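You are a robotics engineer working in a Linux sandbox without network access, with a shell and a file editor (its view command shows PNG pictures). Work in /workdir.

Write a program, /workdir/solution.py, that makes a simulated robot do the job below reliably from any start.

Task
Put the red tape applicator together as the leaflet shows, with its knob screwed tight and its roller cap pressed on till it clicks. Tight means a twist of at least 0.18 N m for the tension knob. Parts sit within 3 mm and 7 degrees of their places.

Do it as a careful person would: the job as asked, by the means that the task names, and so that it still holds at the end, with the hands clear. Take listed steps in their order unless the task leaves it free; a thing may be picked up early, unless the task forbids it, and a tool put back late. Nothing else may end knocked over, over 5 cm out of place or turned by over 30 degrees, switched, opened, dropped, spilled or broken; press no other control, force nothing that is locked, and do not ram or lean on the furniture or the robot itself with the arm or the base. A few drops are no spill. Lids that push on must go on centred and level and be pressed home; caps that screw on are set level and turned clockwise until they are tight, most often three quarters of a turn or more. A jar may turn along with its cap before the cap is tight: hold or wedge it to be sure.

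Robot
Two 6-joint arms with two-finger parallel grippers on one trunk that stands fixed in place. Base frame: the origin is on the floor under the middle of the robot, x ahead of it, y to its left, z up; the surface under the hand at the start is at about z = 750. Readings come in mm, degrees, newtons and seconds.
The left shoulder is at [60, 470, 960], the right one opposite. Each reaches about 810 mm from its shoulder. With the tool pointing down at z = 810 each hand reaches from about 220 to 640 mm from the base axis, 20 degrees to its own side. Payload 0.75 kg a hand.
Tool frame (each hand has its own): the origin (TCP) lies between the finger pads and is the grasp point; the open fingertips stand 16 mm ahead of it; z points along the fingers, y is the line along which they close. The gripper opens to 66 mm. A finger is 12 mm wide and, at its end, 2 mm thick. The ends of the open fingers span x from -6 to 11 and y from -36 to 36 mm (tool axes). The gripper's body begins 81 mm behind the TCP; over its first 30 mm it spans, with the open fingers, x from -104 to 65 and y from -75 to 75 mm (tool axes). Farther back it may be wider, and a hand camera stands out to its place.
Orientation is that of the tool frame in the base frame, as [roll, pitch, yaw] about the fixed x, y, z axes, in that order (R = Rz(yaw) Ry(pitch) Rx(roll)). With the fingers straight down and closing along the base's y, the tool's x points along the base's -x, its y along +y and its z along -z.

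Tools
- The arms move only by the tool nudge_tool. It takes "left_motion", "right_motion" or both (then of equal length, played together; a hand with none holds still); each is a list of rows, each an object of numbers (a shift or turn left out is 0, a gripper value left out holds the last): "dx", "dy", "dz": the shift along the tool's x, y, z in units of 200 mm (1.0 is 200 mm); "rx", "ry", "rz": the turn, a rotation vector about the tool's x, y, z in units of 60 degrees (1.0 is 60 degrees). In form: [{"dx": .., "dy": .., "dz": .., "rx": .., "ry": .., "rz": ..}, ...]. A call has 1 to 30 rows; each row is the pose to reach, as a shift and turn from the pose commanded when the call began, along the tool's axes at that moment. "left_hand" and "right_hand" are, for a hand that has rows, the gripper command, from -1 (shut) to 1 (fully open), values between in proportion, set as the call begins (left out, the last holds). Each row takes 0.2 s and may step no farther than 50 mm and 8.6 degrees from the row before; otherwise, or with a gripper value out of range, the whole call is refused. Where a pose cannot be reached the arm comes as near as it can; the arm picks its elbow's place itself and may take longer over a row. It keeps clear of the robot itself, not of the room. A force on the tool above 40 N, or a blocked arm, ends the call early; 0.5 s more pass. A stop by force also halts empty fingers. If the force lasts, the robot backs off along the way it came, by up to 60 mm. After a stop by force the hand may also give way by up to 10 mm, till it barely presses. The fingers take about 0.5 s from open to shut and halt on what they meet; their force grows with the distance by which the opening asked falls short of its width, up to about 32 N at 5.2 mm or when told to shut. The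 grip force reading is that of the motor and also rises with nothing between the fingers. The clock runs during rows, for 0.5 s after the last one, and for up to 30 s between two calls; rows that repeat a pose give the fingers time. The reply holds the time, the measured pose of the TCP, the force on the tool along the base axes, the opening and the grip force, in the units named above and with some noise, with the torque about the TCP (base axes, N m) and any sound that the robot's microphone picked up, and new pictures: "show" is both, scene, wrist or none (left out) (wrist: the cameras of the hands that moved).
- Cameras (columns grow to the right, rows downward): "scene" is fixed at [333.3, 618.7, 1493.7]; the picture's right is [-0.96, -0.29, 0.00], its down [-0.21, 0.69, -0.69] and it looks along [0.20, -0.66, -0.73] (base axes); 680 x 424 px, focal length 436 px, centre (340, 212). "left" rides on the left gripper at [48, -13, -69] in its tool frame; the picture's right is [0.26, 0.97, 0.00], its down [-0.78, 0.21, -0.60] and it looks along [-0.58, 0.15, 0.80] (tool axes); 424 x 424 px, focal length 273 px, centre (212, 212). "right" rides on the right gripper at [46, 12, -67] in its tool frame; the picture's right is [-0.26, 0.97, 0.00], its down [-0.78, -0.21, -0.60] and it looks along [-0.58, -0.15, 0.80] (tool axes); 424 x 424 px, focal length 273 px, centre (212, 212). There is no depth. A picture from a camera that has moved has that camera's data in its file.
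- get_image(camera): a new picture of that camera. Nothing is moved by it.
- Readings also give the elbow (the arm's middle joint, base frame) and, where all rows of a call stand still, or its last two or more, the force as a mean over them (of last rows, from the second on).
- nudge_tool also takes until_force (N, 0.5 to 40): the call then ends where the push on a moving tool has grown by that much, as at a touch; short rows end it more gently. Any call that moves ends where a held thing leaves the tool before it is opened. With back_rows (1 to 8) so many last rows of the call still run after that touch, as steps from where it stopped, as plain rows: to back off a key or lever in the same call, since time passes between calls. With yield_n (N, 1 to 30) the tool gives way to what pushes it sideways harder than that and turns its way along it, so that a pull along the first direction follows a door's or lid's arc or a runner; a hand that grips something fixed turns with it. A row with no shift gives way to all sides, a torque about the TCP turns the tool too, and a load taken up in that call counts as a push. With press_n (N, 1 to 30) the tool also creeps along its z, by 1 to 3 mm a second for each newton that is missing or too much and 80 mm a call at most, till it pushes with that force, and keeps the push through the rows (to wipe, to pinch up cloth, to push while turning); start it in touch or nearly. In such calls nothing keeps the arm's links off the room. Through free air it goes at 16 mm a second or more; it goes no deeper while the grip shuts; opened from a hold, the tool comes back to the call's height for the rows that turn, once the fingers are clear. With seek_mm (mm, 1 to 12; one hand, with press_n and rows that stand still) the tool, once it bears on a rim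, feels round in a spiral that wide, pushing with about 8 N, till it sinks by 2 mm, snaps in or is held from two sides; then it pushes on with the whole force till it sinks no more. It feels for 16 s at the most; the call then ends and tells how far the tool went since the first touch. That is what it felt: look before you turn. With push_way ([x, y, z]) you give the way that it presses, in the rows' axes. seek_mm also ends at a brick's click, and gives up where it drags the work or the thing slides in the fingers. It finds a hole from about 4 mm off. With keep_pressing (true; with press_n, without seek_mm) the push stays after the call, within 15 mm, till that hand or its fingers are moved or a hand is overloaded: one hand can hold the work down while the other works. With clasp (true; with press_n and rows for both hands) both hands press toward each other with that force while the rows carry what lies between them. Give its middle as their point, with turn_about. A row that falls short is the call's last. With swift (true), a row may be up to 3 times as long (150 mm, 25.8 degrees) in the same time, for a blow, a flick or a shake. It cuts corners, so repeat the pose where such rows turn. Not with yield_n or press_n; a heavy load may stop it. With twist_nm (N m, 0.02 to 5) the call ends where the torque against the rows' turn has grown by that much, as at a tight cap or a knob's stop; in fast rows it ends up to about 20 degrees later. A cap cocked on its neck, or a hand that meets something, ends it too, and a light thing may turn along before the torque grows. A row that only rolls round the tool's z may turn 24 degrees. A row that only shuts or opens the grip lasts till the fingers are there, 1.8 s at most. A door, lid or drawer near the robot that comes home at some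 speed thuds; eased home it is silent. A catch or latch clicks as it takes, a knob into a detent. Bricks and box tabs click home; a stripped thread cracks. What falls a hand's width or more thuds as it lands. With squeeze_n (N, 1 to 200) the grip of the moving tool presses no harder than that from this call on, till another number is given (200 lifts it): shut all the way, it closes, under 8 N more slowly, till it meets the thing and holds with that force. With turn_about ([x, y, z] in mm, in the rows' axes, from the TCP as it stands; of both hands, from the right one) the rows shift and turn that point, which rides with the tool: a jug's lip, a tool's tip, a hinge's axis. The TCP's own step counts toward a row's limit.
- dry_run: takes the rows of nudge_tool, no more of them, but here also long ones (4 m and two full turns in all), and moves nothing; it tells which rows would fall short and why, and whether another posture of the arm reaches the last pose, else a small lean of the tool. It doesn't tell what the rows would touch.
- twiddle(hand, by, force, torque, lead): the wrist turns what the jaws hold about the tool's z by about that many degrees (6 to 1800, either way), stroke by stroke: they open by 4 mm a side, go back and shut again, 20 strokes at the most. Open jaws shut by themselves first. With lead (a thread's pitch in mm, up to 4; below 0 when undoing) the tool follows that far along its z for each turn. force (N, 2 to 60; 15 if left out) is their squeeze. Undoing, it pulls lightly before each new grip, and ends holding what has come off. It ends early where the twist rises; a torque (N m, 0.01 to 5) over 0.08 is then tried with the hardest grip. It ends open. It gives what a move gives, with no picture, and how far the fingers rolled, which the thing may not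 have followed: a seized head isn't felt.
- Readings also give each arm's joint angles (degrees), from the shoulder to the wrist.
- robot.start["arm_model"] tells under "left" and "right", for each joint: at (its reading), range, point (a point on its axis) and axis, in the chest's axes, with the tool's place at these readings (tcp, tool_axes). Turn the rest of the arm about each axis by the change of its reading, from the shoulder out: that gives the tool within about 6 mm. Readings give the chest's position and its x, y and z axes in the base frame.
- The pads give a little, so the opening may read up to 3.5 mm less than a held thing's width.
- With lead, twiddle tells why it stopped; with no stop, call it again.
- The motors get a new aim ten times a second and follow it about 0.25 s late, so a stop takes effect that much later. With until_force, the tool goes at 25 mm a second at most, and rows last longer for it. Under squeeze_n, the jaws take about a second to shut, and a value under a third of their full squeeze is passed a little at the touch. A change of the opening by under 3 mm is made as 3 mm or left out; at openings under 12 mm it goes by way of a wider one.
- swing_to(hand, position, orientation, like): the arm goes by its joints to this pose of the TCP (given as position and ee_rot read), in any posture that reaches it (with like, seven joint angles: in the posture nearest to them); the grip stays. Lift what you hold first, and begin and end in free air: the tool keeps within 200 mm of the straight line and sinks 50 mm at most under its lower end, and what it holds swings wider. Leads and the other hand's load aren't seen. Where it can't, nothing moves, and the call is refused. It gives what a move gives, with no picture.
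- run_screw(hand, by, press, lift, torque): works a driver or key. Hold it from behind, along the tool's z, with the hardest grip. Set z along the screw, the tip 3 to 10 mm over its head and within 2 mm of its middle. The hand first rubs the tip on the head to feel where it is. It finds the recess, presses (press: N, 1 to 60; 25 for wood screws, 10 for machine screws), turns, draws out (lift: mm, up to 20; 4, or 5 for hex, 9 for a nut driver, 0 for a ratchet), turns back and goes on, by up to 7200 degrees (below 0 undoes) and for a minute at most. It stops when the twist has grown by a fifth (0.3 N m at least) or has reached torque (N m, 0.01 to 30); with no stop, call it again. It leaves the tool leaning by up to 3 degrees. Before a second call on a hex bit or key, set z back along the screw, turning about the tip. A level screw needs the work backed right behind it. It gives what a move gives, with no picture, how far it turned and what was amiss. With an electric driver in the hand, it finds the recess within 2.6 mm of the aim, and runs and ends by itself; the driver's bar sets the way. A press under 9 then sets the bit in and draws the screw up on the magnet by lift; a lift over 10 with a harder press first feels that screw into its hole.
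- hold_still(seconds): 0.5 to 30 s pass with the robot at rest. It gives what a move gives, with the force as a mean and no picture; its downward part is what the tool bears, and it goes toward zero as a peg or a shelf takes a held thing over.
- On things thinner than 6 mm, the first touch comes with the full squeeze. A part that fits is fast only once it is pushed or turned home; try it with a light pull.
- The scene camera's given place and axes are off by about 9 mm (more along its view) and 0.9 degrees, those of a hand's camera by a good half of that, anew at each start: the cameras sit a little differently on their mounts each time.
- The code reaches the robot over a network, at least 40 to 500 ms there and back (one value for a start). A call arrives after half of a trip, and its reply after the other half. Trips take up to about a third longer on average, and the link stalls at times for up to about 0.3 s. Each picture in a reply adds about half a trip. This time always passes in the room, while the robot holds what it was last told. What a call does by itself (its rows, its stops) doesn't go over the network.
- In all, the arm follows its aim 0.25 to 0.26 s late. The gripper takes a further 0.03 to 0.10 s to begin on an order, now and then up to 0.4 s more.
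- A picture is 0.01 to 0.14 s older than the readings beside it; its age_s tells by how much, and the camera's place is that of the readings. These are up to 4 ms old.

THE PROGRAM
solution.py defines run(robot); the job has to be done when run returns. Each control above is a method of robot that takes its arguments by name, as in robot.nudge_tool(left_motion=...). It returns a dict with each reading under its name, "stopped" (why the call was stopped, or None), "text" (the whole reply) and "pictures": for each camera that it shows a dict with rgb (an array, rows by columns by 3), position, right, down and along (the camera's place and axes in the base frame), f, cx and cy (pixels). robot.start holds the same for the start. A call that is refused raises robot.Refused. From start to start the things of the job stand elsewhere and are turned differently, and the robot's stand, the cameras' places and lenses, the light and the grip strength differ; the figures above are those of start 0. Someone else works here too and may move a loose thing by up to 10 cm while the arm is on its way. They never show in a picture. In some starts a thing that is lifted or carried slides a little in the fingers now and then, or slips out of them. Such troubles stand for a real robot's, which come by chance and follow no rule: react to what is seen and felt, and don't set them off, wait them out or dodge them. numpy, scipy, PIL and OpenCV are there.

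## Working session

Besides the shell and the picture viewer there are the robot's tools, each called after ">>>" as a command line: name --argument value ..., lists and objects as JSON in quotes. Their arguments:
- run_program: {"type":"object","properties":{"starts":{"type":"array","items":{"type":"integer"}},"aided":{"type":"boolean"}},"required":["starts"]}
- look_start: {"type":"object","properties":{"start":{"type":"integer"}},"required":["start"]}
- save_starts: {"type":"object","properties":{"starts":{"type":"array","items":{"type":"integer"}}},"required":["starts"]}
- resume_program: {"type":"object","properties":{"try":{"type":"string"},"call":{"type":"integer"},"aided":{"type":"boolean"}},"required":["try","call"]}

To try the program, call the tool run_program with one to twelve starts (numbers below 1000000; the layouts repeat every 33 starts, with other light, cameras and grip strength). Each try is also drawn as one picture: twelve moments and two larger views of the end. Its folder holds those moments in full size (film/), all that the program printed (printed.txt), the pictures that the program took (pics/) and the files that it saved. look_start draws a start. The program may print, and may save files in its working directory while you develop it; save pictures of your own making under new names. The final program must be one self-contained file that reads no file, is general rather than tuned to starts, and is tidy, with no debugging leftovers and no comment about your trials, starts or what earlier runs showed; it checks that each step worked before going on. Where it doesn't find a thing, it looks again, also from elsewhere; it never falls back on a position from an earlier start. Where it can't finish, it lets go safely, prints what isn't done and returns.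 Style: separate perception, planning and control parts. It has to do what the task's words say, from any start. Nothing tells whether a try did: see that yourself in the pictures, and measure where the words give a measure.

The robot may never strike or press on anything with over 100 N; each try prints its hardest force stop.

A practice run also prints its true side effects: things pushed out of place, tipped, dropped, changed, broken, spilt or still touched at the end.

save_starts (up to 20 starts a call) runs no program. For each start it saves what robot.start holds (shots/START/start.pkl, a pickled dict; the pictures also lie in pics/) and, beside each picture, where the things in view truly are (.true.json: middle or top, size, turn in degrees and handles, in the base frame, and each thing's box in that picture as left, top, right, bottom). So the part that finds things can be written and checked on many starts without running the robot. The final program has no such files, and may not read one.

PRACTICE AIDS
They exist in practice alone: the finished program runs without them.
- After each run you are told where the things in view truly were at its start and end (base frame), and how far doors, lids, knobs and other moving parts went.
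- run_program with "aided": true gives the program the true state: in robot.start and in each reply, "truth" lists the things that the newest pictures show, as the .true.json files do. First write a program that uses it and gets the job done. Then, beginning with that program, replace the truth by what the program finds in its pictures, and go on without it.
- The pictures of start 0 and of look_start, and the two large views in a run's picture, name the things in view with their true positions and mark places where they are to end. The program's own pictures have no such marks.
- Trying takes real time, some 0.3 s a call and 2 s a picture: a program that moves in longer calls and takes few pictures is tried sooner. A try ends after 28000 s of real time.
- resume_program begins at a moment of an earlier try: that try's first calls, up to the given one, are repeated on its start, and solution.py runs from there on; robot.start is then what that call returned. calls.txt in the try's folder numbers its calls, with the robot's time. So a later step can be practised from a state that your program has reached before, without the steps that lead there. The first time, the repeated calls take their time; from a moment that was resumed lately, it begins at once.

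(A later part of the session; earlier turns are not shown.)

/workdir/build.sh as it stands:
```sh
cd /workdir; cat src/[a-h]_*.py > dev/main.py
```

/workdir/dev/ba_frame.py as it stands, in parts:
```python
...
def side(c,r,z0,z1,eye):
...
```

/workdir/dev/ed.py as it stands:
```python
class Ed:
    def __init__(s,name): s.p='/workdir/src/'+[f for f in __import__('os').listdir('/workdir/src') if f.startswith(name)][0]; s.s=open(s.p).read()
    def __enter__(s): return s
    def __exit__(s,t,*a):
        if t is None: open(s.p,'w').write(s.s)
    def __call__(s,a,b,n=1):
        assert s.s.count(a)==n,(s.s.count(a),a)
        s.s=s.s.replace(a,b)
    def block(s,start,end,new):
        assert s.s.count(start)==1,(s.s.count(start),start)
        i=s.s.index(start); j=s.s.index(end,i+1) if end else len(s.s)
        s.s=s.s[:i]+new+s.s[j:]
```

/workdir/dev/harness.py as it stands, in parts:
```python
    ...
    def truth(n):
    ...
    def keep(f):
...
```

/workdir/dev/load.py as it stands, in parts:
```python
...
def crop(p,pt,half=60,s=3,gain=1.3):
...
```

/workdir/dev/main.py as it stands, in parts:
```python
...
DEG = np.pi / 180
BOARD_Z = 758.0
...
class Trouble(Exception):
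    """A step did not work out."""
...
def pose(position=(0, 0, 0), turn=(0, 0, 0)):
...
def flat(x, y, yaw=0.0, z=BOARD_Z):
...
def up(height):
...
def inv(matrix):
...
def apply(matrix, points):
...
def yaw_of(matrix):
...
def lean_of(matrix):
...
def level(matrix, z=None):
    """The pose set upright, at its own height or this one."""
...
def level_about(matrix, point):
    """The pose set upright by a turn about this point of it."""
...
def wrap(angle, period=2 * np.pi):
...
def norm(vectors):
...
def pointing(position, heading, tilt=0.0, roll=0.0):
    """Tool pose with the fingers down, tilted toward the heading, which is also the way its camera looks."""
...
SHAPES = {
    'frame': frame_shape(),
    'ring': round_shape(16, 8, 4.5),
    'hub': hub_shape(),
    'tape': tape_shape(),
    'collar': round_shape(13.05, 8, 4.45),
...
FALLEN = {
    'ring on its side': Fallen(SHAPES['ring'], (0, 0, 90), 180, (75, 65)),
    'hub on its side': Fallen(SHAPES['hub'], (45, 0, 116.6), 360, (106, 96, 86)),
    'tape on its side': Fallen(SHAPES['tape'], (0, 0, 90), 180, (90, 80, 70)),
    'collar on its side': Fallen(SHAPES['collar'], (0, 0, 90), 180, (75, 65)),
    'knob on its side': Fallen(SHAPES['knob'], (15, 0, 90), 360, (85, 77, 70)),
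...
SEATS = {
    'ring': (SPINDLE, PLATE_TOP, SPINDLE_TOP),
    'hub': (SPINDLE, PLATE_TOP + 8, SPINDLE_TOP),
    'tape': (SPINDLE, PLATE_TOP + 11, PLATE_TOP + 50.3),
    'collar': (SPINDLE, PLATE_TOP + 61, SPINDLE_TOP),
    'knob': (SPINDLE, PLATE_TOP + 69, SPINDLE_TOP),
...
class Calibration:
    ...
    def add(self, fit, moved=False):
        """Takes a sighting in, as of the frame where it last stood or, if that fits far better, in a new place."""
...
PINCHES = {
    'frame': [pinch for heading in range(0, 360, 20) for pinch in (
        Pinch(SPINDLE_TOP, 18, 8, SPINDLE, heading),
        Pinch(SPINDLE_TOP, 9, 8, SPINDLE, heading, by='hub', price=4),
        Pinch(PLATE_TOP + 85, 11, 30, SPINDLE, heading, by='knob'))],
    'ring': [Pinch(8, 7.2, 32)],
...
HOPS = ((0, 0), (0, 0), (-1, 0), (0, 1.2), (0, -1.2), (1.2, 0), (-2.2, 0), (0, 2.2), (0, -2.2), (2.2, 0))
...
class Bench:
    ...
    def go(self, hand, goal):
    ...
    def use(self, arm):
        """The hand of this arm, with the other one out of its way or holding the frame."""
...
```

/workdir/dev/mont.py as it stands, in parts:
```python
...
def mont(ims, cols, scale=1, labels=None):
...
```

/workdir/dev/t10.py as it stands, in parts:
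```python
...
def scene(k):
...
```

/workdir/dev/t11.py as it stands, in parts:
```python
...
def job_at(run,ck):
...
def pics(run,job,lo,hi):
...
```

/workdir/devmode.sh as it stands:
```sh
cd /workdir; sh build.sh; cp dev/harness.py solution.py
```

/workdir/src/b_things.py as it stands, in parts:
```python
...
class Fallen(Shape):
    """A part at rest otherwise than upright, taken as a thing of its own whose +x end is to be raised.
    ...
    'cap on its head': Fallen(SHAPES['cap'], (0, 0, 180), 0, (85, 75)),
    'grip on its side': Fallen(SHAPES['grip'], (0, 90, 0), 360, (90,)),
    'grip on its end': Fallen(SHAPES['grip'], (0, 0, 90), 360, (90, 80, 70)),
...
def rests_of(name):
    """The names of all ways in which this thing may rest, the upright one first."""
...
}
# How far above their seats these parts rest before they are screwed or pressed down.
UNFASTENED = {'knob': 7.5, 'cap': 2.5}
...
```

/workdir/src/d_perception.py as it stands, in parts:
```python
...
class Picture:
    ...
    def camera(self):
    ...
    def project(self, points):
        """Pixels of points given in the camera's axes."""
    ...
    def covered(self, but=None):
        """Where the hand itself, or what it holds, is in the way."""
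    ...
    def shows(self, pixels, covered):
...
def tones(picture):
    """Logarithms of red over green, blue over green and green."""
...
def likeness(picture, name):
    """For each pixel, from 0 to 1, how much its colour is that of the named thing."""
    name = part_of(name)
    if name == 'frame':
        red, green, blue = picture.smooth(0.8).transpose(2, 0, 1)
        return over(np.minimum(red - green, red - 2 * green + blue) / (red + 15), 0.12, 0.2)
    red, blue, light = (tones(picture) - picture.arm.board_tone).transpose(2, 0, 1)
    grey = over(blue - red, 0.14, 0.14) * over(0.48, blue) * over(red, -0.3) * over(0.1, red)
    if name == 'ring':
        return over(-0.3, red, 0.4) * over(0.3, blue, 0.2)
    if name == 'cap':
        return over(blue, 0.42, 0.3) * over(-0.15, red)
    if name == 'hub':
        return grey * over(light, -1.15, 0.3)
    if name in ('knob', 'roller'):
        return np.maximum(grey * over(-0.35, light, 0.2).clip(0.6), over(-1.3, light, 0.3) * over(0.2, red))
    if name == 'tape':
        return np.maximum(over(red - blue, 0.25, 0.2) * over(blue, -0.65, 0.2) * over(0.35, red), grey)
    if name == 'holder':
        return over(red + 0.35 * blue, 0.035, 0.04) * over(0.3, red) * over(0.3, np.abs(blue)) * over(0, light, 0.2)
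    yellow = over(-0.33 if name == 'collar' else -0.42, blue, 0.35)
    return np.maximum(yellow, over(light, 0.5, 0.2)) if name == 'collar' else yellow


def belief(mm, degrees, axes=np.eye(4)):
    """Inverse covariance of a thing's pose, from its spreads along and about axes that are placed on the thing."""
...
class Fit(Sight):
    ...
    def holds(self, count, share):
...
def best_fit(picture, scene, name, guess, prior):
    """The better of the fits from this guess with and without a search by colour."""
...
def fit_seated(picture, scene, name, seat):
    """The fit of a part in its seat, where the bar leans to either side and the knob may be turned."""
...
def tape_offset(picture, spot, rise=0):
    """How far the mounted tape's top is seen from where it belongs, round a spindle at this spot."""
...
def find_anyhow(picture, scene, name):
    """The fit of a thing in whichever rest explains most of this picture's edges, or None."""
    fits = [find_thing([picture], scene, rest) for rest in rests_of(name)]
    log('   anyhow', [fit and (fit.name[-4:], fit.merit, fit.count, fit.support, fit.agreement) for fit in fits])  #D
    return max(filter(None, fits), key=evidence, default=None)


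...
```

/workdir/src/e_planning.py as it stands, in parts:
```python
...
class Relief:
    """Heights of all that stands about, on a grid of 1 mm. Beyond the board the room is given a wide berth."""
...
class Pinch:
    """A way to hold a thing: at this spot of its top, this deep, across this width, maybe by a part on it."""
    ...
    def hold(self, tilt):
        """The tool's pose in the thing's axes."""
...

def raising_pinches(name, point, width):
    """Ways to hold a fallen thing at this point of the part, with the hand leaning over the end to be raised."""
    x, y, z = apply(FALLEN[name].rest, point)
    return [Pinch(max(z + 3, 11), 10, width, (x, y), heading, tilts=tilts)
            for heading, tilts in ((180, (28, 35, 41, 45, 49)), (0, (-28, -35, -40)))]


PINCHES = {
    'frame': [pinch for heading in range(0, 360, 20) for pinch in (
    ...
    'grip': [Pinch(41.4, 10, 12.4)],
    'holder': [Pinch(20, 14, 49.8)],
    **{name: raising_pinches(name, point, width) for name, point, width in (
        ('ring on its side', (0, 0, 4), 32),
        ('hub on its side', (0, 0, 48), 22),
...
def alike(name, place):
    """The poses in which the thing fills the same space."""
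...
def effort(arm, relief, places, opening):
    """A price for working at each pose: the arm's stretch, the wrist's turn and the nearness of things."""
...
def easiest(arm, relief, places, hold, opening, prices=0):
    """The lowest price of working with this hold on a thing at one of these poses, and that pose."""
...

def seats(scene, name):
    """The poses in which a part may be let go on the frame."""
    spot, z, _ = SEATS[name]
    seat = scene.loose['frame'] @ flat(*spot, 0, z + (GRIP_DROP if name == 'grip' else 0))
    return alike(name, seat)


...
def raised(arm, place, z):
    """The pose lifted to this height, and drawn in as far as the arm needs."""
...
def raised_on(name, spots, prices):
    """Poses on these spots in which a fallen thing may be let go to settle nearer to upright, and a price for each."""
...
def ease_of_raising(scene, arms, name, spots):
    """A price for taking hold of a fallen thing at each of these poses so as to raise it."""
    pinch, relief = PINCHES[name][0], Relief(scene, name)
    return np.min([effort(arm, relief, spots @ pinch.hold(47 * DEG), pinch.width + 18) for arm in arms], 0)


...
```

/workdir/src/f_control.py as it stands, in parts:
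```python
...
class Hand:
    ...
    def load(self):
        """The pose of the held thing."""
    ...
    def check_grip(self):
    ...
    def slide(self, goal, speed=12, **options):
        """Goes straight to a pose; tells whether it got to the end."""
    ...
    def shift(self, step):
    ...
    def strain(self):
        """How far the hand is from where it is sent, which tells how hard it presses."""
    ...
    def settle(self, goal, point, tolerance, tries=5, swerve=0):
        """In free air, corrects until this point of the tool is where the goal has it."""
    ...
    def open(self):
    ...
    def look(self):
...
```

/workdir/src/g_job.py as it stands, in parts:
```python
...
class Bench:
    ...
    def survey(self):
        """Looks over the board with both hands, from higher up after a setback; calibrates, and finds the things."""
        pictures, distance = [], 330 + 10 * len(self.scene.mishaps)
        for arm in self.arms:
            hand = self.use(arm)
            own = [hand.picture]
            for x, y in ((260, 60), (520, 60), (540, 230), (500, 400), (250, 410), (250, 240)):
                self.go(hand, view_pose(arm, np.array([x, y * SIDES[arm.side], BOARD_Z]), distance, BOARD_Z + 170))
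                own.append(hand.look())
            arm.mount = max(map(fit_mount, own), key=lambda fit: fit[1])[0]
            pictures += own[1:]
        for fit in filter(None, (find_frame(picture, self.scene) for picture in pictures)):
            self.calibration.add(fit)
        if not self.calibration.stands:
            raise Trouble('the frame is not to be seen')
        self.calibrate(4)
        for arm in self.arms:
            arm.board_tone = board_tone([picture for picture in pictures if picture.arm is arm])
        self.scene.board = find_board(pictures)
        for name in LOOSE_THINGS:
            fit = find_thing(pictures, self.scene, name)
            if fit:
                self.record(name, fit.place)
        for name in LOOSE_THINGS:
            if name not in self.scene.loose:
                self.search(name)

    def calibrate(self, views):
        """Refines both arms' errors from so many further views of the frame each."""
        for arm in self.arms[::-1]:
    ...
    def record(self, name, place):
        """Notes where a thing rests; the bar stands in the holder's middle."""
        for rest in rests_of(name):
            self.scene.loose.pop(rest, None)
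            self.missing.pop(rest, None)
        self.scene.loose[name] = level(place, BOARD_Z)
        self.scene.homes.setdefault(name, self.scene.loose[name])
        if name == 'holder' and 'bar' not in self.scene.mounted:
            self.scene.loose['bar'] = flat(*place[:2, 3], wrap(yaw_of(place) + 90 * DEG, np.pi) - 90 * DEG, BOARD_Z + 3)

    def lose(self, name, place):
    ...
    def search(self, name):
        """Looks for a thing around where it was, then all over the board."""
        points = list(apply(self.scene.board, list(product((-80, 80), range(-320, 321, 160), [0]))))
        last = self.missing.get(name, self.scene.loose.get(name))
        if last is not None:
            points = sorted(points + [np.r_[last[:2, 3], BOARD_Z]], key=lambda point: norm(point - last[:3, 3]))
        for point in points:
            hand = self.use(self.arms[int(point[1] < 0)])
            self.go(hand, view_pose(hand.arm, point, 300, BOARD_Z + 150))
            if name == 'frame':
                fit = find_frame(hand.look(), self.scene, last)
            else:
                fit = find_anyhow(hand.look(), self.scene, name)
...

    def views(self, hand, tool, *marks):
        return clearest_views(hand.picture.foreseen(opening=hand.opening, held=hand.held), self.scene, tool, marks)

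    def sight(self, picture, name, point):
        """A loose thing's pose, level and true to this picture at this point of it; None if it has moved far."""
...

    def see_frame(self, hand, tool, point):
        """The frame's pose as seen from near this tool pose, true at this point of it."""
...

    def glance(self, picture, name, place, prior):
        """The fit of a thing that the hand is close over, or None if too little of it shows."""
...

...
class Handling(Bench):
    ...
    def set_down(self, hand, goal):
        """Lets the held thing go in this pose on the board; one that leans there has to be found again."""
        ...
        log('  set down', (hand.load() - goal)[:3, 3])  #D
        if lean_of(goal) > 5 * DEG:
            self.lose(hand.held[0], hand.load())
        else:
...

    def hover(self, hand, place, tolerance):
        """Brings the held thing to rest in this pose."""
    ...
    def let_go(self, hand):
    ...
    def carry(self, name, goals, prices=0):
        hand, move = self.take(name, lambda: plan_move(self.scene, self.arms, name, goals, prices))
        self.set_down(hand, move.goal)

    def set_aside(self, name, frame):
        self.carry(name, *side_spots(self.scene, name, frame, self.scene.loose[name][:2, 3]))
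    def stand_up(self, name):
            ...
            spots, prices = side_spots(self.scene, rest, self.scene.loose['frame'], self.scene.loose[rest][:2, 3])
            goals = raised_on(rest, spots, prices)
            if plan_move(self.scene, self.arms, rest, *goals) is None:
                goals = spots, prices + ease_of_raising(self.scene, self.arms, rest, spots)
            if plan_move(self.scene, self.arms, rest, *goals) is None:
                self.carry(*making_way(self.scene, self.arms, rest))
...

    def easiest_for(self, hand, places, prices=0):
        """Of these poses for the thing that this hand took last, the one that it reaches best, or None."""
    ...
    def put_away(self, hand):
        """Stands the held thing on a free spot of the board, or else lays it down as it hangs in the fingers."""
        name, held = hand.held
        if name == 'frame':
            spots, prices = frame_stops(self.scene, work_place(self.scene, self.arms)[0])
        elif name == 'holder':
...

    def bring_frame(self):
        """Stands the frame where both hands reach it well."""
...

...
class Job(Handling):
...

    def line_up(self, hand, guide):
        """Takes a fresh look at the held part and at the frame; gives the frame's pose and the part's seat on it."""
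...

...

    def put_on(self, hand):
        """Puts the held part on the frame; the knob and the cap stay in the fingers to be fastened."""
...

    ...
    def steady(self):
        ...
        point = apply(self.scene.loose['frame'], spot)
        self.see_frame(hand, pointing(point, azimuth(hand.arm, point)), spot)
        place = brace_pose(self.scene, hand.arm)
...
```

```bash
cd /workdir/dev; ls ../runs/050_start9[0-8]/ck_*.pkl | wc -l; cat > t71.py <<'EOF'
from t11 import *
import glob,re
main.log=lambda *a:None
np.set_printoptions(precision=0,suppress=True)
N='bar on its side'
FALLEN[N]=SHAPES[N]=Fallen(SHAPES['bar'],(90,0,90),180,(90,))
print(apply(FALLEN[N].rest,[(0,0,60),(9,0,30)]))
x,y,z=apply(FALLEN[N].rest,(0,0,53))
PINCHES[N]=[Pinch(10.5,10,19.6,(x,y),h,tilts=t) for h,t in ((180,(35,41,45,49,55)),(0,(-35,-40,-45,-50)))]
for run in sorted(glob.glob('/workdir/runs/050_start*'))+sorted(glob.glob('/workdir/runs/049_start*')):
    ck=[int(l.split()[0]) for l in open(run+'/out.txt') if 'MOUNT bar' in l][0]
    job=job_at(os.path.basename(run),ck); sc=job.scene; sc.loose.pop('bar')
    out=[]
    for base,seat in (('frame',seats(sc,'bar')[0]),('holder',up(3)@sc.loose['holder'])):
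        goals=np.array([seat,seat@flat(0,0,np.pi,0)])@inv(FALLEN[N].rest)
        rel=Relief(sc,*(['holder'] if base=='holder' else [])); res=[]
        for p in PINCHES[N]:
            for t in p.tilts:
                for arm in job.arms:
                    pr,g=easiest(arm,rel,goals,p.hold(t*DEG),29.6)
                    if g is not None: res.append((round(float(pr),1),arm.side[0],t))
        out.append(sorted(res)[:3])
    print(run[-2:],sc.loose['frame'][:2,3],round(yaw_of(sc.loose['frame'])/DEG),out)
EOF
OMP_NUM_THREADS=1 python3 t71.py
```

```text
162
[[30.  0.  1.]
 [ 0.  9.  1.]]
90 [373.   9.] -78 [[], [(0.2, 'r', -50), (0.2, 'r', -45), (0.2, 'r', -40)]]
91 [329. -40.] -94 [[(0.4, 'r', 55), (1.0, 'r', 49), (1.4, 'r', 45)], [(2.3, 'r', -50)]]
92 [362.  36.] -94 [[], [(0.2, 'r', -50), (0.2, 'r', -45), (0.2, 'r', -40)]]
93 [405.  10.] -95 [[], [(0.1, 'r', -50), (0.1, 'r', -45), (0.1, 'r', -40)]]
94 [397.  -4.] -129 [[(1.2, 'r', 35), (1.2, 'r', 41), (1.2, 'r', 45)], [(0.1, 'r', -50), (0.1, 'r', -45), (0.1, 'r', -40)]]
95 [424.  25.] -121 [[(2.7, 'r', 49), (3.5, 'r', 55), (4.2, 'r', -50)], [(0.1, 'r', -50), (0.1, 'r', -45), (0.1, 'r', -40)]]
96 [364. -30.] -118 [[(0.9, 'r', 41), (0.9, 'r', 45), (0.9, 'r', 49)], [(0.2, 'r', -50), (0.2, 'r', -45), (1.2, 'r', -40)]]
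97 [345.  48.] -136 [[(0.9, 'r', -50), (0.9, 'r', -45), (0.9, 'r', -40)], [(0.2, 'r', -50), (0.2, 'r', -45), (0.2, 'r', -40)]]
98 [328. -36.] -95 [[(0.5, 'r', 55), (1.0, 'r', 49), (1.4, 'r', 45)], [(0.2, 'r', -50), (0.2, 'r', -45), (3.2, 'r', -40)]]
78 [422.   1.] -126 [[(1.2, 'r', 49), (1.4, 'r', 45), (1.5, 'r', -50)], [(0.1, 'r', -50), (0.1, 'r', -45), (0.1, 'r', -40)]]
79 [371. -14.] -99 [[(2.3, 'r', 55)], [(0.1, 'r', -50), (0.1, 'r', -45), (0.1, 'r', -40)]]
80 [410.   7.] -94 [[], [(0.2, 'r', -50), (0.2, 'r', -45), (0.2, 'r', -40)]]
81 [414.   8.] -114 [[(2.6, 'r', 55)], [(0.2, 'r', -50), (0.2, 'r', -45), (0.2, 'r', -40)]]
82 [365. -18.] -97 [[(2.1, 'r', 55), (4.3, 'r', -50)], [(0.1, 'r', -50), (0.1, 'r', -45), (0.1, 'r', -40)]]
83 [337. -35.] -90 [[(1.5, 'r', 55), (2.1, 'r', 49), (4.1, 'r', -50)], [(0.1, 'r', -50), (0.1, 'r', -45), (0.1, 'r', -40)]]
84 [344. -40.] -128 [[(1.2, 'r', 41), (1.2, 'r', 45), (1.2, 'r', 49)], [(0.1, 'r', -50), (0.1, 'r', -45), (0.1, 'r', -40)]]
85 [329. -40.] -93 [[(0.6, 'r', 55), (1.2, 'r', 49), (1.5, 'r', 45)], [(2.3, 'r', -50), (5.9, 'r', 55)]]
86 [401.  14.] -99 [[], [(0.2, 'r', -50), (0.2, 'r', -45), (0.2, 'r', -40)]]
87 [409.  17.] -128 [[(1.2, 'r', 41), (1.2, 'r', 45), (1.2, 'r', 49)], [(0.1, 'r', -50), (0.1, 'r', -45), (0.1, 'r', -40)]]
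88 [382.  56.] -126 [[(1.4, 'r', -50), (1.6, 'r', 45), (1.7, 'r', 41)], [(0.2, 'r', -50), (0.2, 'r', -45), (0.2, 'r', -40)]]
89 [359. -19.] -93 [[], [(0.2, 'r', -50), (0.2, 'r', -45), (2.2, 'r', -40)]]
```

```bash
cd /workdir/dev; ls ../runs | tail -40 | tr '\n' ' ' | cut -c1-900; cat > t72.py <<'EOF'
from t11 import *
main.log=lambda *a:None
ims=[]
for run in ('050_start90','050_start93','050_start96'):
    L=[l for l in open(f'/workdir/runs/{run}/out.txt')]
    ck=[int(l.split()[0]) for l in L if 'MOUNT bar' in l][0]; job=job_at(run,ck); H=job.scene.loose['holder']
    P=[p for p in pics(run,job,ck,9999) if p.shows(p.project(apply(inv(p.camera()),apply(H,(0,0,20)))),np.zeros((424,424),bool))]
    P.sort(key=lambda p:norm(p.camera()[:3,3]-H[:3,3]))
    for p in P[:3]:
        im,o=crop(p,apply(H,(0,0,20)),70,3); ims.append(im); print(run,p.i,norm(p.camera()[:3,3]-H[:3,3]))
cv2.imwrite('/workdir/v/a.jpg',mont(ims,3))
EOF
OMP_NUM_THREADS=1 python3 t72.py
```

```text
042_start29 043_start58 043_start65 044_start31 045_start29 046_start66 046_start67 046_start68 046_start69 046_start70 046_start71 046_start72 046_start73 046_start74 046_start75 046_start76 046_start77 047_start71 048_start29 049_start78 049_start79 049_start80 049_start81 049_start82 049_start83 049_start84 049_start85 049_start86 049_start87 049_start88 049_start89 050_start90 050_start91 050_start92 050_start93 050_start94 050_start95 050_start96 050_start97 050_start98 
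050_start90 456 150.4410566065232
050_start90 462 155.96221428126086
050_start90 466 156.2288442695302
050_start93 432 151.03678148410197
050_start93 441 166.13631500884927
050_start93 437 167.62631836787415
050_start96 446 151.27114799221735
050_start96 456 165.68711905220744
050_start96 452 167.22692327146046
```

View /workdir/v/a.jpg

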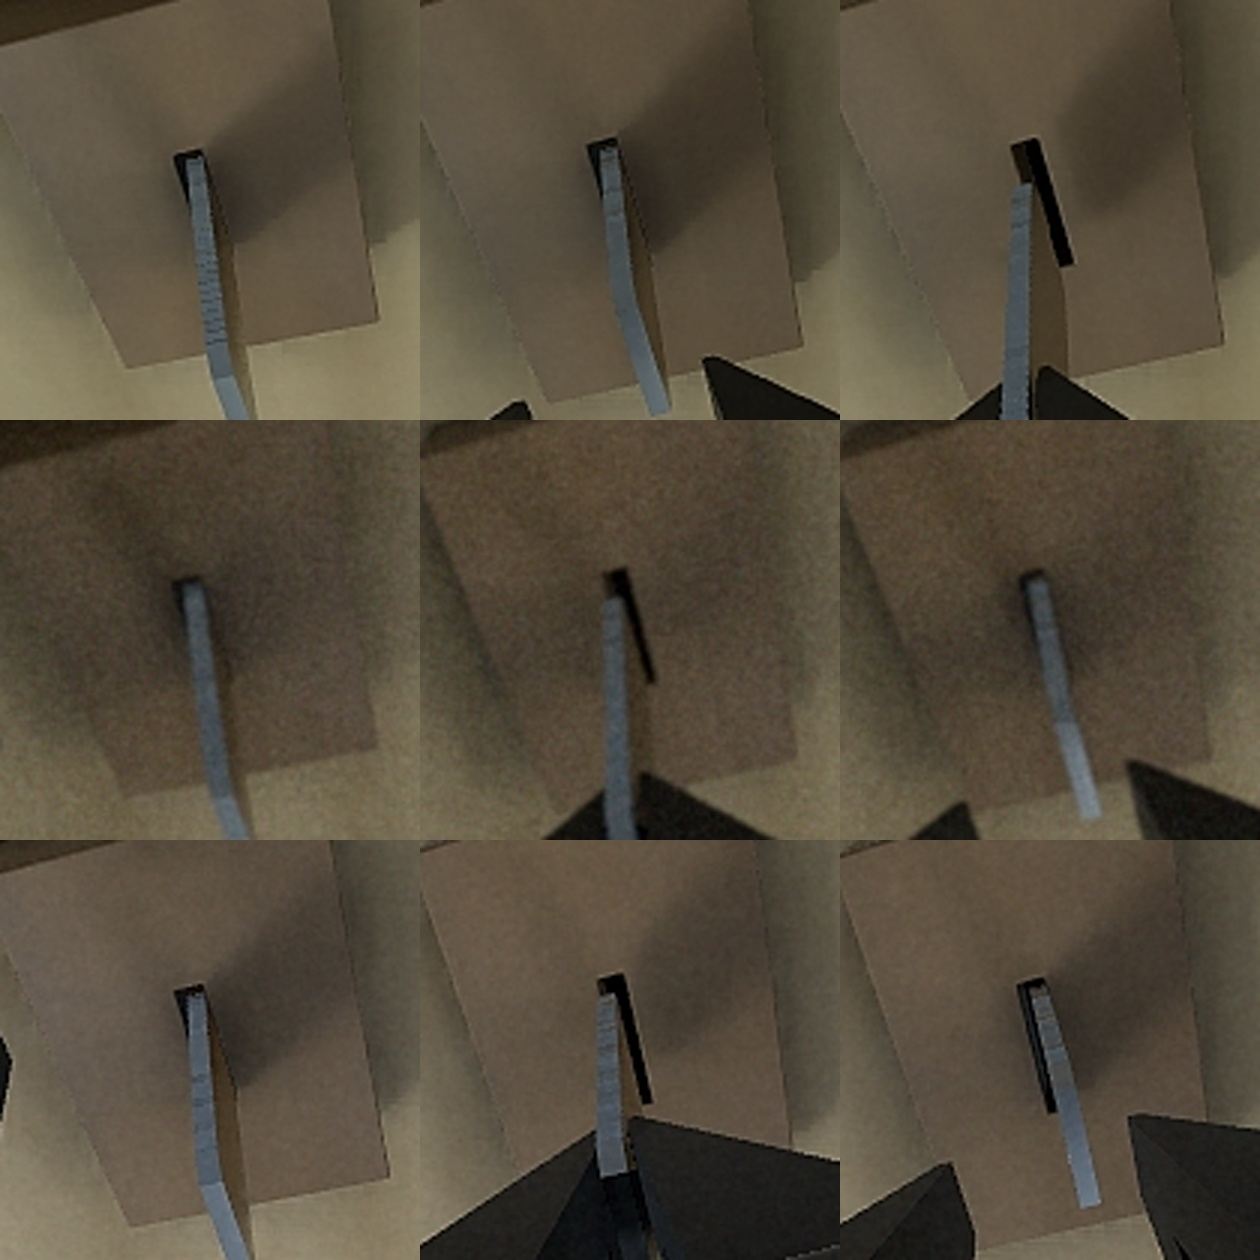

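```bash
cd /workdir/dev; cat ../runs/048_start29/out.txt | cut -c1-120 | tail -12; cat > t73.py <<'EOF'
from t11 import *
main.log=lambda *a:None
job=job_at('032_start29',430); ims=[]
for p in pics('048_start29',job,3,9999):
    t=p.known.get('bar')
    if not t or t['centre'][2]>765: continue
    c=np.array([*t['centre'][:2],761.]); im,o=crop(p,c,60,3); ims.append(im)
    T=tones(p)-p.arm.board_tone; u=p.project(apply(inv(p.camera()),c)).astype(int)
    print(p.i,t['centre'],t['yaw'],t['tilt'],T[u[1]-2:u[1]+3,u[0]-2:u[0]+3].mean((0,1)),p.raw[u[1],u[0]])
cv2.imwrite('/workdir/v/a.jpg',mont(ims[-6:],3))
EOF
OMP_NUM_THREADS=1 python3 t73.py
```

```text
432 DROP bar [483.6 -238.0 894.5]
437 look T[463 -211 758 y-149 t90]
439 look T[463 -211 758 y-149 t90]
441 look T[463 -211 758 y-149 t90]
443 look T[463 -211 758 y-149 t90]
445 look T[463 -211 758 y-149 t90]
445 end t 1114.00
7 [463.0, -211.0, 759.0] -149.0 90 [-0.18  0.28 -0.15] [80 87 91]
9 [463.0, -211.0, 759.0] -149.0 90 [-0.17  0.28 -0.14] [81 88 92]
11 [463.0, -211.0, 759.0] -149.0 90 [-0.17  0.28 -0.16] [81 87 91]
13 [463.0, -211.0, 759.0] -149.0 90 [ 0.09 -0.16 -1.42] [26 20 11]
15 [463.0, -211.0, 759.0] -149.0 90 [-0.18  0.31  0.13] [110 120 128]
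```

View /workdir/v/a.jpg

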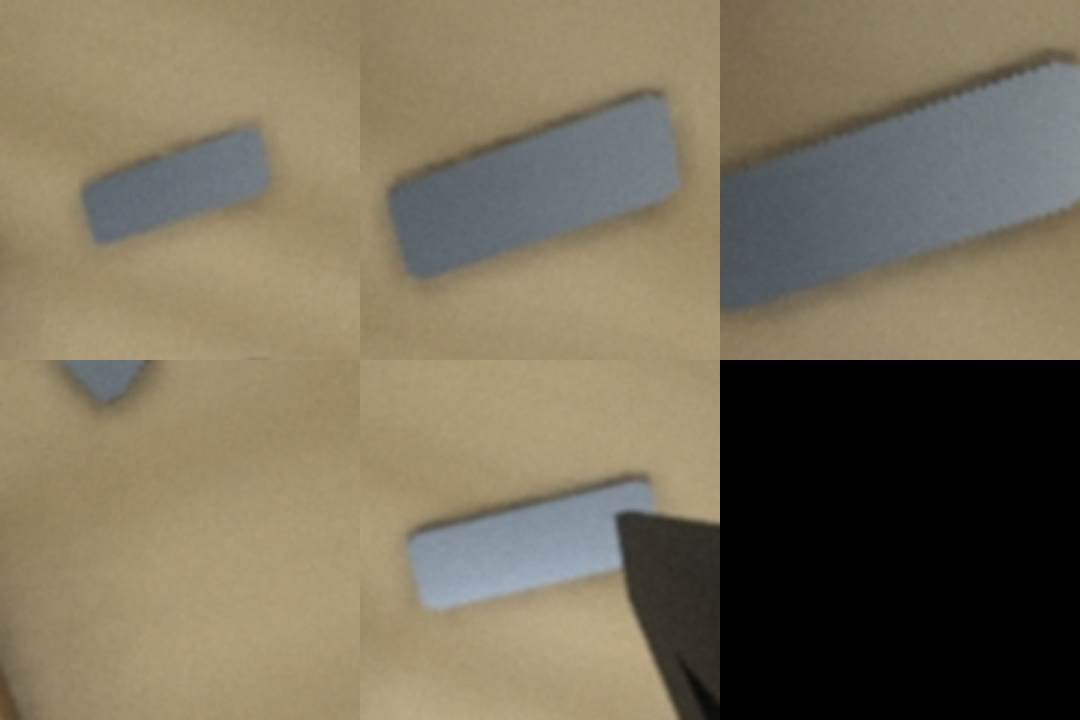

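```bash
cd /workdir; cp -r src dev/src_tidy; cat > /tmp/e.py <<'EOF'
import sys; sys.path.insert(0,'/workdir/dev')
from ed import Ed
with Ed('b') as r:
    r("    'grip on its side': Fallen","    'bar on its side': Fallen(SHAPES['bar'], (90, 0, 90), 180, (90,)),\n    'grip on its side': Fallen")
    r("# How far above their seats","# The same for the bar in its holder.\nSLOT = (np.zeros(2), 3.0, 20.0)\n# How far above their seats")
with Ed('d') as r:
    r("    if name == 'hub':\n        return grey","    if name in ('hub', 'bar'):\n        return grey")
    r("for rest in rests_of(name)]\n    log(","for rest in rests_of(name) if rest != 'bar']\n    log(")
with Ed('e') as r:
    r.block("def raising_pinches","PINCHES = {",'''def raising_pinches(name, point, width):
    """Ways to hold a fallen thing at this point of the part, with the hand leaning over the end to be raised."""
    x, y, z = apply(FALLEN[name].rest, point)
    return [Pinch(max(z + 3, 11), 10, width, (x, y), heading, tilts=tilts)
            for heading, tilts in ((180, (28, 35, 41, 45, 49)), (0, (-28, -35, -40)))]


''')
    r("    'holder': [Pinch(20, 14, 49.8)],\n","    'holder': [Pinch(20, 14, 49.8)],\n    'bar on its side': [Pinch(8.7, 10, 19.6, (22, 0), tilts=(-35, -40)), Pinch(8.7, 10, 19.6, tilts=(0, 14, 28, 41))],\n")
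    r('''def seats(scene, name):
    """The poses in which a part may be let go on the frame."""
''','''def seats(scene, name, base='frame'):
    """The poses in which a part may be let go on the frame, or the bar in the holder."""
    if base == 'holder':
        return alike(base, up(SLOT[1]) @ scene.loose[base])
''')
    r("""    return np.min([effort(arm, relief, spots @ pinch.hold(47 * DEG), pinch.width + 18) for arm in arms], 0)""",
      """    hold = pinch.hold(np.mean(pinch.tilts[-2:]) * DEG)
    return np.min([effort(arm, relief, spots @ hold, pinch.width + 18) for arm in arms], 0)""")
with Ed('g') as r:
    r("""            if name not in self.scene.loose:
                self.search(name)

""","""            if name not in self.scene.loose:
                self.search(name)
        self.record('bar', self.scene.loose['holder'])

""")
    r("""        if name == 'holder' and 'bar' not in self.scene.mounted:
            self.scene.loose['bar'] = flat(*place[:2, 3], wrap(yaw_of(place) + 90 * DEG, np.pi) - 90 * DEG, BOARD_Z + 3)
""","""        if name in ('holder', 'bar') and 'bar' in self.scene.loose:
            yaw = wrap(yaw_of(place) + 90 * DEG, np.pi) - 90 * DEG
            self.scene.loose['bar'] = flat(*place[:2, 3], yaw, BOARD_Z + SLOT[1])
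""")
    r('''        """Looks for a thing around where it was, then all over the board."""
''','''        """Looks for a thing around where it was, then all over the board."""
        if name == 'bar' and self.look_in_holder():
            return None
''')
    r('''    def views(self''','''    def look_in_holder(self):
        """Whether a lost bar is seen to stand in the holder."""
        holder = self.search('holder')
        fit = fit_seated(holder.picture, self.scene, 'bar', holder.place @ up(SLOT[1]))
        log('  in holder', fit.count, fit.support, fit.agreement, truth('bar'))  #D
        keep(fit)  #D
        if fit.holds(20, 0.6):
            self.record('bar', holder.place)
        return 'bar' in self.scene.loose

    def views(self''')
    r.block("    def see_frame(","    def glance",'''    def see(self, hand, name, tool, point):
        """A loose thing's pose as seen from near this tool pose, true at this point of it."""
        for view in self.views(hand, tool, (name, point))[:5:2]:
            self.go(hand, view)
            place = self.sight(self.look(hand), name, point)
            if place is not None:
                return place
        raise Trouble(f'the {name} is not where it was')

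''')
    r("self.see_frame(hand, pointing(point","self.see(hand, 'frame', pointing(point")
    # move the fitting steps into Handling
    i,j=r.s.index("    def line_up("),r.s.index("    def put_on(")
    r.s=r.s[:i]+r.s[j:]
    r("    def bring_frame(self):",'''    def line_up(self, hand, base, guide):
        """Takes a fresh look at the held part and at its base; gives the base's pose and the part's seat on it."""
        name = hand.held[0]
        for _ in range(3):
            goal, last = self.easiest_for(hand, seats(self.scene, name, base)), self.scene.loose[base]
            if goal is None:
                raise Trouble(f'the seat of the {name} cannot be reached')
            place = self.see(hand, base, goal @ inv(hand.held[1]), guide)
            if norm(apply(place, guide) - apply(last, guide)) < 12:
                return place, inv(last) @ goal
        raise Trouble(f'the {base} does not stay in its place')

    def feel(self, hand, entry):
        """Presses the held part on its guide; tells whether it has gone in."""
        push, enough = (6, 2.2) if hand.held[0] in ('knob', 'cap') else (8, 4)
        hand.slide(up(-push) @ entry @ inv(hand.held[1]), 3)
        if hand.held[0] != 'bar':  # Its end would be hidden in the socket.
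            self.look(hand)
        log('   feel', 0, tuple((hand.load() - entry)[:3, 3] @ np.c_[np.cross(hand.place[:3, 1], (0, 0, 1)), hand.place[:3, 1], (0, 0, 1)]), hand.reply[hand.side + '_wrist_force'])  #D
        return (hand.load() - entry)[2, 3] < -enough and lean_of(hand.load()) < 5 * DEG

    def insert(self, hand, base='frame'):
        """Brings the held part into its guide on the frame or the holder; gives the pose in which it is let go."""
        name = hand.held[0]
        spot, _, top = SEATS[name] if base == 'frame' else SLOT
        guide = np.r_[spot, top]
        place, seat = self.line_up(hand, base, guide)
        mouth = level(seat, top)
        self.go(hand, up(20) @ place @ mouth @ inv(hand.held[1]))
        for number, (along, across) in enumerate(HOPS):
            hand.slide(up(9) @ place @ mouth @ inv(hand.held[1]), 6)
            picture = self.look(hand)
            # A tape that has come up with the hand shows that the knob has caught on its thread.
            if name == 'knob' and number and tape_offset(picture, apply(place, guide)[:2], 10)[2] > 5:
                hand.slide(up(-4) @ place @ mouth @ inv(hand.held[1]), 3)
                return place @ seat
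            prior = belief((2.5, 2.5, 0.7) if number else 0.7, (0.2, 0.2, 0.5), pose(guide))
            fit = self.glance(picture, base, place, prior)
            log('   guide', fit and apply(fit.place, guide) - apply(place, guide))  #D
            place = level_about(fit.place, guide) if fit else place
            self.record(base, place)
            sideways = hand.place[:3, 1] * (1, 1, 0)
            entry = pose(along * np.cross(sideways, (0, 0, 1)) + across * sideways) @ place @ mouth
            self.hover(hand, up(3.5) @ entry, 0.6)
            if self.feel(hand, entry):
                hand.shift(hand.strain() * (1, 1, 0))
                felt = (inv(place) @ hand.load() - mouth)[:3, 3] * (name != 'grip', 1, 0)
                return place @ pose(felt) @ seat
            hand.shift((0, 0, 12))
        if base == 'frame':
            self.dropped.add(name)
            self.put_away(hand)
        raise Trouble(f'the {name} does not go in')

    def lower(self, hand, goal):
        """Takes the held part down its guide, in stages so as not to force it."""
        name, held = hand.held
        rise = (hand.load() - goal)[2, 3]
        for height in (rise - 12, -2) if rise > 20 else (-2,):
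            hand.slide(up(height) @ goal @ inv(held), 8)
            log('  lower', height, (hand.load() - goal)[:3, 3] @ goal[:3, :3], hand.reply[hand.side + '_wrist_force'])  #D
            if (hand.load() - goal)[2, 3] > height + 7:
                raise Trouble(f'the {name} does not go down')
        if name == 'grip':
            hand.settle(goal @ inv(held), held[:3, 3], 0.8, 6)

    def put_in_holder(self, hand):
        """Stands the held bar in the holder's slot, which is the only place where it stays upright."""
        name, held = hand.held
        hand.held = ('bar', held @ FALLEN[name].rest if name in FALLEN else held)
        self.lower(hand, self.insert(hand, 'holder'))
        self.record('bar', self.scene.loose['holder'])
        self.let_go(hand)

    def bring_frame(self):''')
    r("""            goals = raised_on(rest, spots, prices)
            if plan_move""","""            goals = raised_on(rest, spots, prices)
            if name == 'bar':
                goals = seats(self.scene, name, 'holder') @ inv(FALLEN[rest].rest), 0
            if plan_move""")
    r("""        self.set_down(hand, move.goal)

    def set_aside""","""        if name == 'bar on its side' and lean_of(move.goal) > 45 * DEG:
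            self.put_in_holder(hand)
        else:
            self.set_down(hand, move.goal)

    def set_aside""")
    r("""        name, held = hand.held
        if name == 'frame':
            spots""","""        if hand.held[0] == 'bar':
            with suppress(Trouble):
                return self.put_in_holder(self.use(hand.arm))
            hand.check_grip()
        name, held = hand.held
        if name == 'frame':
            spots""")
    r("        if lean_of(goal) > 5 * DEG:\n","        if lean_of(goal) > 5 * DEG or hand.held[0] == 'bar':\n")
EOF
python3 /tmp/e.py && sh devmode.sh && python3 dev/lint.py | grep -v __init__; cd dev; cat > t74.py <<'EOF'
from t11 import *
import glob
main.log=lambda *a:None
for run in sorted(glob.glob('/workdir/runs/050_start*'))+sorted(glob.glob('/workdir/runs/049_start8*')):
    run=os.path.basename(run); L=[l for l in open(f'/workdir/runs/{run}/out.txt')]
    ck=[int(l.split()[0]) for l in L if 'MOUNT bar' in l][0]; ck2=[int(l.split()[0]) for l in L if 'MOUNT grip' in l][0]
    job=job_at(run,ck); sc=job.scene; H=sc.loose['holder']; sc.loose.pop('bar'); out={True:[],False:[]}
    for p in pics(run,job,0,9999):
        if (ck-130<p.i<ck or p.i>ck2 or p.i<45) and 200<norm(p.camera()[:3,3]-H[:3,3])<400 and p.shows(p.project(apply(inv(p.camera()),apply(H,[(0,0,20),(0,0,63)]))),p.covered()).all():
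            h=best_fit(p,sc,'holder',H,belief((3,3,1),(.3,.3,6)))
            if h.holds(40,.7):
                f=fit_seated(p,sc,'bar',h.place@up(3)); out[p.i<ck].append('%d:%.2f/%.2f'%(f.count,f.support,f.agreement))
    print(run[-2:],'in',*out[True][:5],'| out',*out[False][:4])
EOF
OMP_NUM_THREADS=1 python3 t74.py
```

```text
no doc: 
90 in 50:0.93/0.94 31:0.86/0.94 58:1.00/1.00 | out
91 in 43:1.00/0.98 46:1.00/1.00 53:0.90/0.94 48:0.95/0.96 37:1.00/1.00 | out
92 in 36:0.95/0.97 42:0.94/0.93 | out
93 in 28:0.83/0.93 45:0.86/0.91 | out
94 in 47:0.89/0.94 36:0.77/0.83 | out 44:0.33/0.30
95 in 34:0.90/0.91 | out
96 in 38:0.81/0.82 36:0.95/0.97 83:1.00/1.00 65:0.96/0.92 | out
97 in 41:0.96/0.98 43:0.90/0.91 | out 62:0.05/0.03 49:0.25/0.35
98 in 42:1.00/1.00 49:1.00/1.00 | out 70:0.07/0.17 92:0.18/0.15
80 in | out
81 in 34:0.93/0.97 49:1.00/1.00 | out
82 in | out
83 in 39:1.00/1.00 42:0.91/0.90 | out 79:0.23/0.28
84 in 71:0.90/0.90 82:0.93/0.93 85:0.93/0.93 | out
85 in 40:0.55/0.62 46:0.82/0.83 57:0.94/0.96 66:0.91/0.88 76:0.95/0.63 | out 76:0.27/0.16 84:0.08/0.18
86 in 44:0.79/0.89 | out 48:0.28/0.25
87 in 46:0.89/0.91 34:0.81/0.88 34:1.00/1.00 | out 59:0.30/0.41
88 in 40:1.00/1.00 47:0.93/0.96 | out
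89 in 38:0.91/0.89 37:0.91/0.95 48:0.95/0.96 83:0.97/0.93 | out
```

```bash
cd /workdir; cat > /tmp/e.py <<'EOF'
import sys; sys.path.insert(0,'/workdir/dev')
from ed import Ed
with Ed('g') as r:
    r("fit.holds(20, 0.6):","fit.holds(20, 0.5):")
    r("""        hand.held = ('bar', held @ FALLEN[name].rest if name in FALLEN else held)
""","""        if name in FALLEN:
            hand.held, hand.hold = ('bar', held @ FALLEN[name].rest), inv(FALLEN[name].rest) @ hand.hold
""")
EOF
python3 /tmp/e.py && sh devmode.sh; grep -n "ck put_on" runs/050_start9[0-3]/out.txt | tail -40 | awk -F: '{print $1,$3}' | awk '{a[$1]=a[$1]" "$2} END{for(k in a) print k,a[k]}'; echo "032_start29 430 drop 0 80" > resume.txt
```

```text
runs/050_start90/out.txt  98 127 156 190 256 406 436 466 492
runs/050_start93/out.txt  117 146 173 207 246 383 412 441 471
runs/050_start92/out.txt  116 146 177 211 252 380 411 446 478
runs/050_start91/out.txt  94 122 148 180 217 353 393 422 453
```

>>> resume_program --try "032_start29" --call 430 --aided true

```text
start 29: the program ran to its end; ended at 1344 s after 109 calls; force stops 0; side effects: none; picture: runs/051_start29/film.png
truly, at the start (base frame, mm): applicator frame middle [505.0, -62.0, 799.0], turned -124.0 degrees; brake ring middle [322.0, -15.0, 762.0], turned -86.0 degrees; tape hub middle [593.0, 112.0, 784.0], turned 148.0 degrees; parcel tape middle [386.0, 293.0, 782.0], turned -123.0 degrees; pressure collar middle [461.0, 131.0, 762.0], turned 133.0 degrees; press roller middle [358.0, -299.0, 785.0], turned 174.0 degrees; tear bar middle [515.0, -305.0, 792.0], turned -91.0 degrees; palm grip middle [548.0, -384.0, 779.0], turned 49.0 degrees; tension knob middle [323.0, 76.0, 766.0], turned 27.0 degrees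; roller cap middle [371.0, -257.0, 765.0], turned 67.0 degrees; applicator board middle [459.0, -70.0, 754.0], turned -91.0 degrees; slotted holder middle [516.0, -305.0, 768.0], turned -91.0 degrees
truly, at the end (base frame, mm): applicator frame middle [425.0, 16.0, 799.0], turned -128.0 degrees; tape hub middle [431.0, 43.0, 795.0], turned 143.0 degrees; parcel tape middle [430.0, 43.0, 796.0], turned -160.0 degrees; pressure collar middle [431.0, 43.0, 826.0], turned 130.0 degrees; press roller middle [398.0, -36.0, 788.0], turned -155.0 degrees; tear bar middle [459.0, -209.0, 759.0], turned -143.0 degrees; palm grip middle [548.0, -384.0, 779.0], turned 49.0 degrees; tension knob middle [431.0, 43.0, 838.0], turned 4.0 degrees; roller cap middle [398.0, -36.0, 822.0], turned 88.0 degrees; slotted holder middle [517.0, -306.0, 768.0], turned -91.0 degrees; applicator board middle [460.0, -70.0, 754.0], turned -91.0 degrees; flat cup carton first short base flap middle [814.0, -321.0, 786.0], turned to 0.1 degrees (shut 90.0, open 0.0); flat cup carton second long base flap middle [814.0, -356.0, 783.0], turned to 0.0 degrees (shut 90.0, open 0.0); flat tea carton first short base flap middle [818.0, -323.0, 774.0], turned to 0.1 degrees (shut 90.0, open 0.0); flat sock carton second long base flap middle [815.0, -361.0, 777.0], turned to -0.0 degrees (shut 90.0, open 0.0); flat tea carton second long base flap middle [818.0, -345.0, 770.0], turned to -0.0 degrees (shut 90.0, open 0.0)
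truly, parts that move: flat cup carton first short base flap turns from 90 (shut) to 0 (open) degrees: 0.1 at the start, 0.1 to 0.1 on the way, 0.1 at the end; flat cup carton second long base flap turns from 90 (shut) to 0 (open) degrees: 0 at the start, 0 to 0 on the way, 0 at the end; flat tea carton first short base flap turns from 90 (shut) to 0 (open) degrees: 0.1 at the start, 0.1 to 0.1 on the way, 0.1 at the end; flat sock carton second long base flap turns from 90 (shut) to 0 (open) degrees: -0 at the start, -0 to -0 on the way, -0 at the end; flat tea carton second long base flap turns from 90 (shut) to 0 (open) degrees: -0 at the start, -0 to -0 on the way, -0 at the end; flat biscuit carton first short base flap turns from 90 (shut) to 0 (open) degrees: 0.1 at the start, 0.1 to 0.1 on the way, 0.1 at the end; used tissue carton first short base flap turns from 90 (shut) to 0 (open) degrees: -8.8 at the start, -8.8 to -8.8 on the way, -8.8 at the end; used tissue carton second long base flap turns from 90 (shut) to 0 (open) degrees: -0 at the start, -0 to -0 on the way, -0 at the end
Setback: the bar is not between the fingers.
Setback: the bar is not between the fingers.
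Setback: the bar is not between the fingers.
Setback: the bar is not between the fingers.
Setback: the bar is not between the fingers.
Setback: the bar is not between the fingers.
Setback: the bar is not between the fingers.
```

```bash
cd /workdir; head -42 runs/051_start29/out.txt | cut -c1-180; ls runs/051_start29/*.jpg | head -8
```

```text
432 DROP bar [483.6 -238.0 894.5]
435 MOUNT bar
437    anyhow ((lder 3.46 88 0.85 0.85))
437   search holder [518.2 -307.0 758.0] (holder [518.6 -307.1 757.5] 89.02 None) T[517 -306 758 y-91 t0]
437   in holder 28 0.99 0.86 T[459 -209 758 y-143 t90]
437  take bar right tilt 0.00 price 1.75 [518.6 -307.1 761.0]
440   seen holder ([518.2 -307.0 758.0] 89.05 189 0.67 0.74) T[517 -306 758 y-91 t0]
444    settle [-0.2 -0.2 0.6]
445   glance holder [0.1 -0.3 -0.3] 172 0.93 0.95
446    settle [-0.2 -0.4 1.4]
447   gripped [-1.1 -0.1 -2.8] 0.00
447 SETBACK the bar is not between the fingers
447 ck run
449 MOUNT bar
451    anyhow ((lder 3.39 88 0.83 0.83))
451   search holder [518.1 -307.1 758.0] (holder [518.5 -307.1 757.4] 89.03 None) T[517 -306 758 y-91 t0]
451   in holder 28 0.99 0.86 T[459 -209 758 y-143 t90]
451  take bar right tilt 7.00 price 4.03 [518.5 -307.1 761.0]
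454   seen holder ([518.2 -307.3 758.0] 88.90 138 0.86 0.83) T[517 -306 758 y-91 t0]
458    settle [-0.7 -0.2 -0.8]
459   glance holder [0.2 0.2 -0.3] 172 0.88 0.90
460    settle [-0.8 -0.1 -1.9]
461   gripped [-0.1 -0.1 0.6] 0.00
461 SETBACK the bar is not between the fingers
461 ck run
463 MOUNT bar
465    anyhow ((lder 3.52 89 0.89 0.89))
465   search holder [518.2 -307.4 758.0] (holder [518.8 -307.2 757.7] 89.08 None) T[517 -306 758 y-91 t0]
465   in holder 28 0.99 0.86 T[459 -209 758 y-143 t90]
465  take bar right tilt 28.00 price 5.85 [518.8 -307.2 761.0]
468   seen holder ([518.2 -307.1 757.7] 89.02 143 0.89 0.91) T[517 -306 758 y-91 t0]
472    settle [0.8 -1.2 -0.5]
473    settle [-0.7 1.3 0.3]
474    settle [0.2 -0.5 -0.4]
475   glance holder [-0.1 -0.2 -0.4] 121 0.83 0.83
476    settle [0.6 -0.3 0.2]
477   gripped [-2.0 0.5 -1.2] 0.00
477 SETBACK the bar is not between the fingers
477 ck run
479 MOUNT bar
481    anyhow ((lder 3.38 88 0.85 0.85))
481   search holder [518.2 -307.1 758.0] (holder [518.6 -307.3 757.6] 89.08 None) T[517 -306 758 y-91 t0]
runs/051_start29/fit_437_bar.jpg
runs/051_start29/fit_437_holder.jpg
runs/051_start29/fit_440_holder.jpg
runs/051_start29/fit_451_bar.jpg
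runs/051_start29/fit_451_holder.jpg
runs/051_start29/fit_454_holder.jpg
runs/051_start29/fit_465_bar.jpg
runs/051_start29/fit_465_holder.jpg
```

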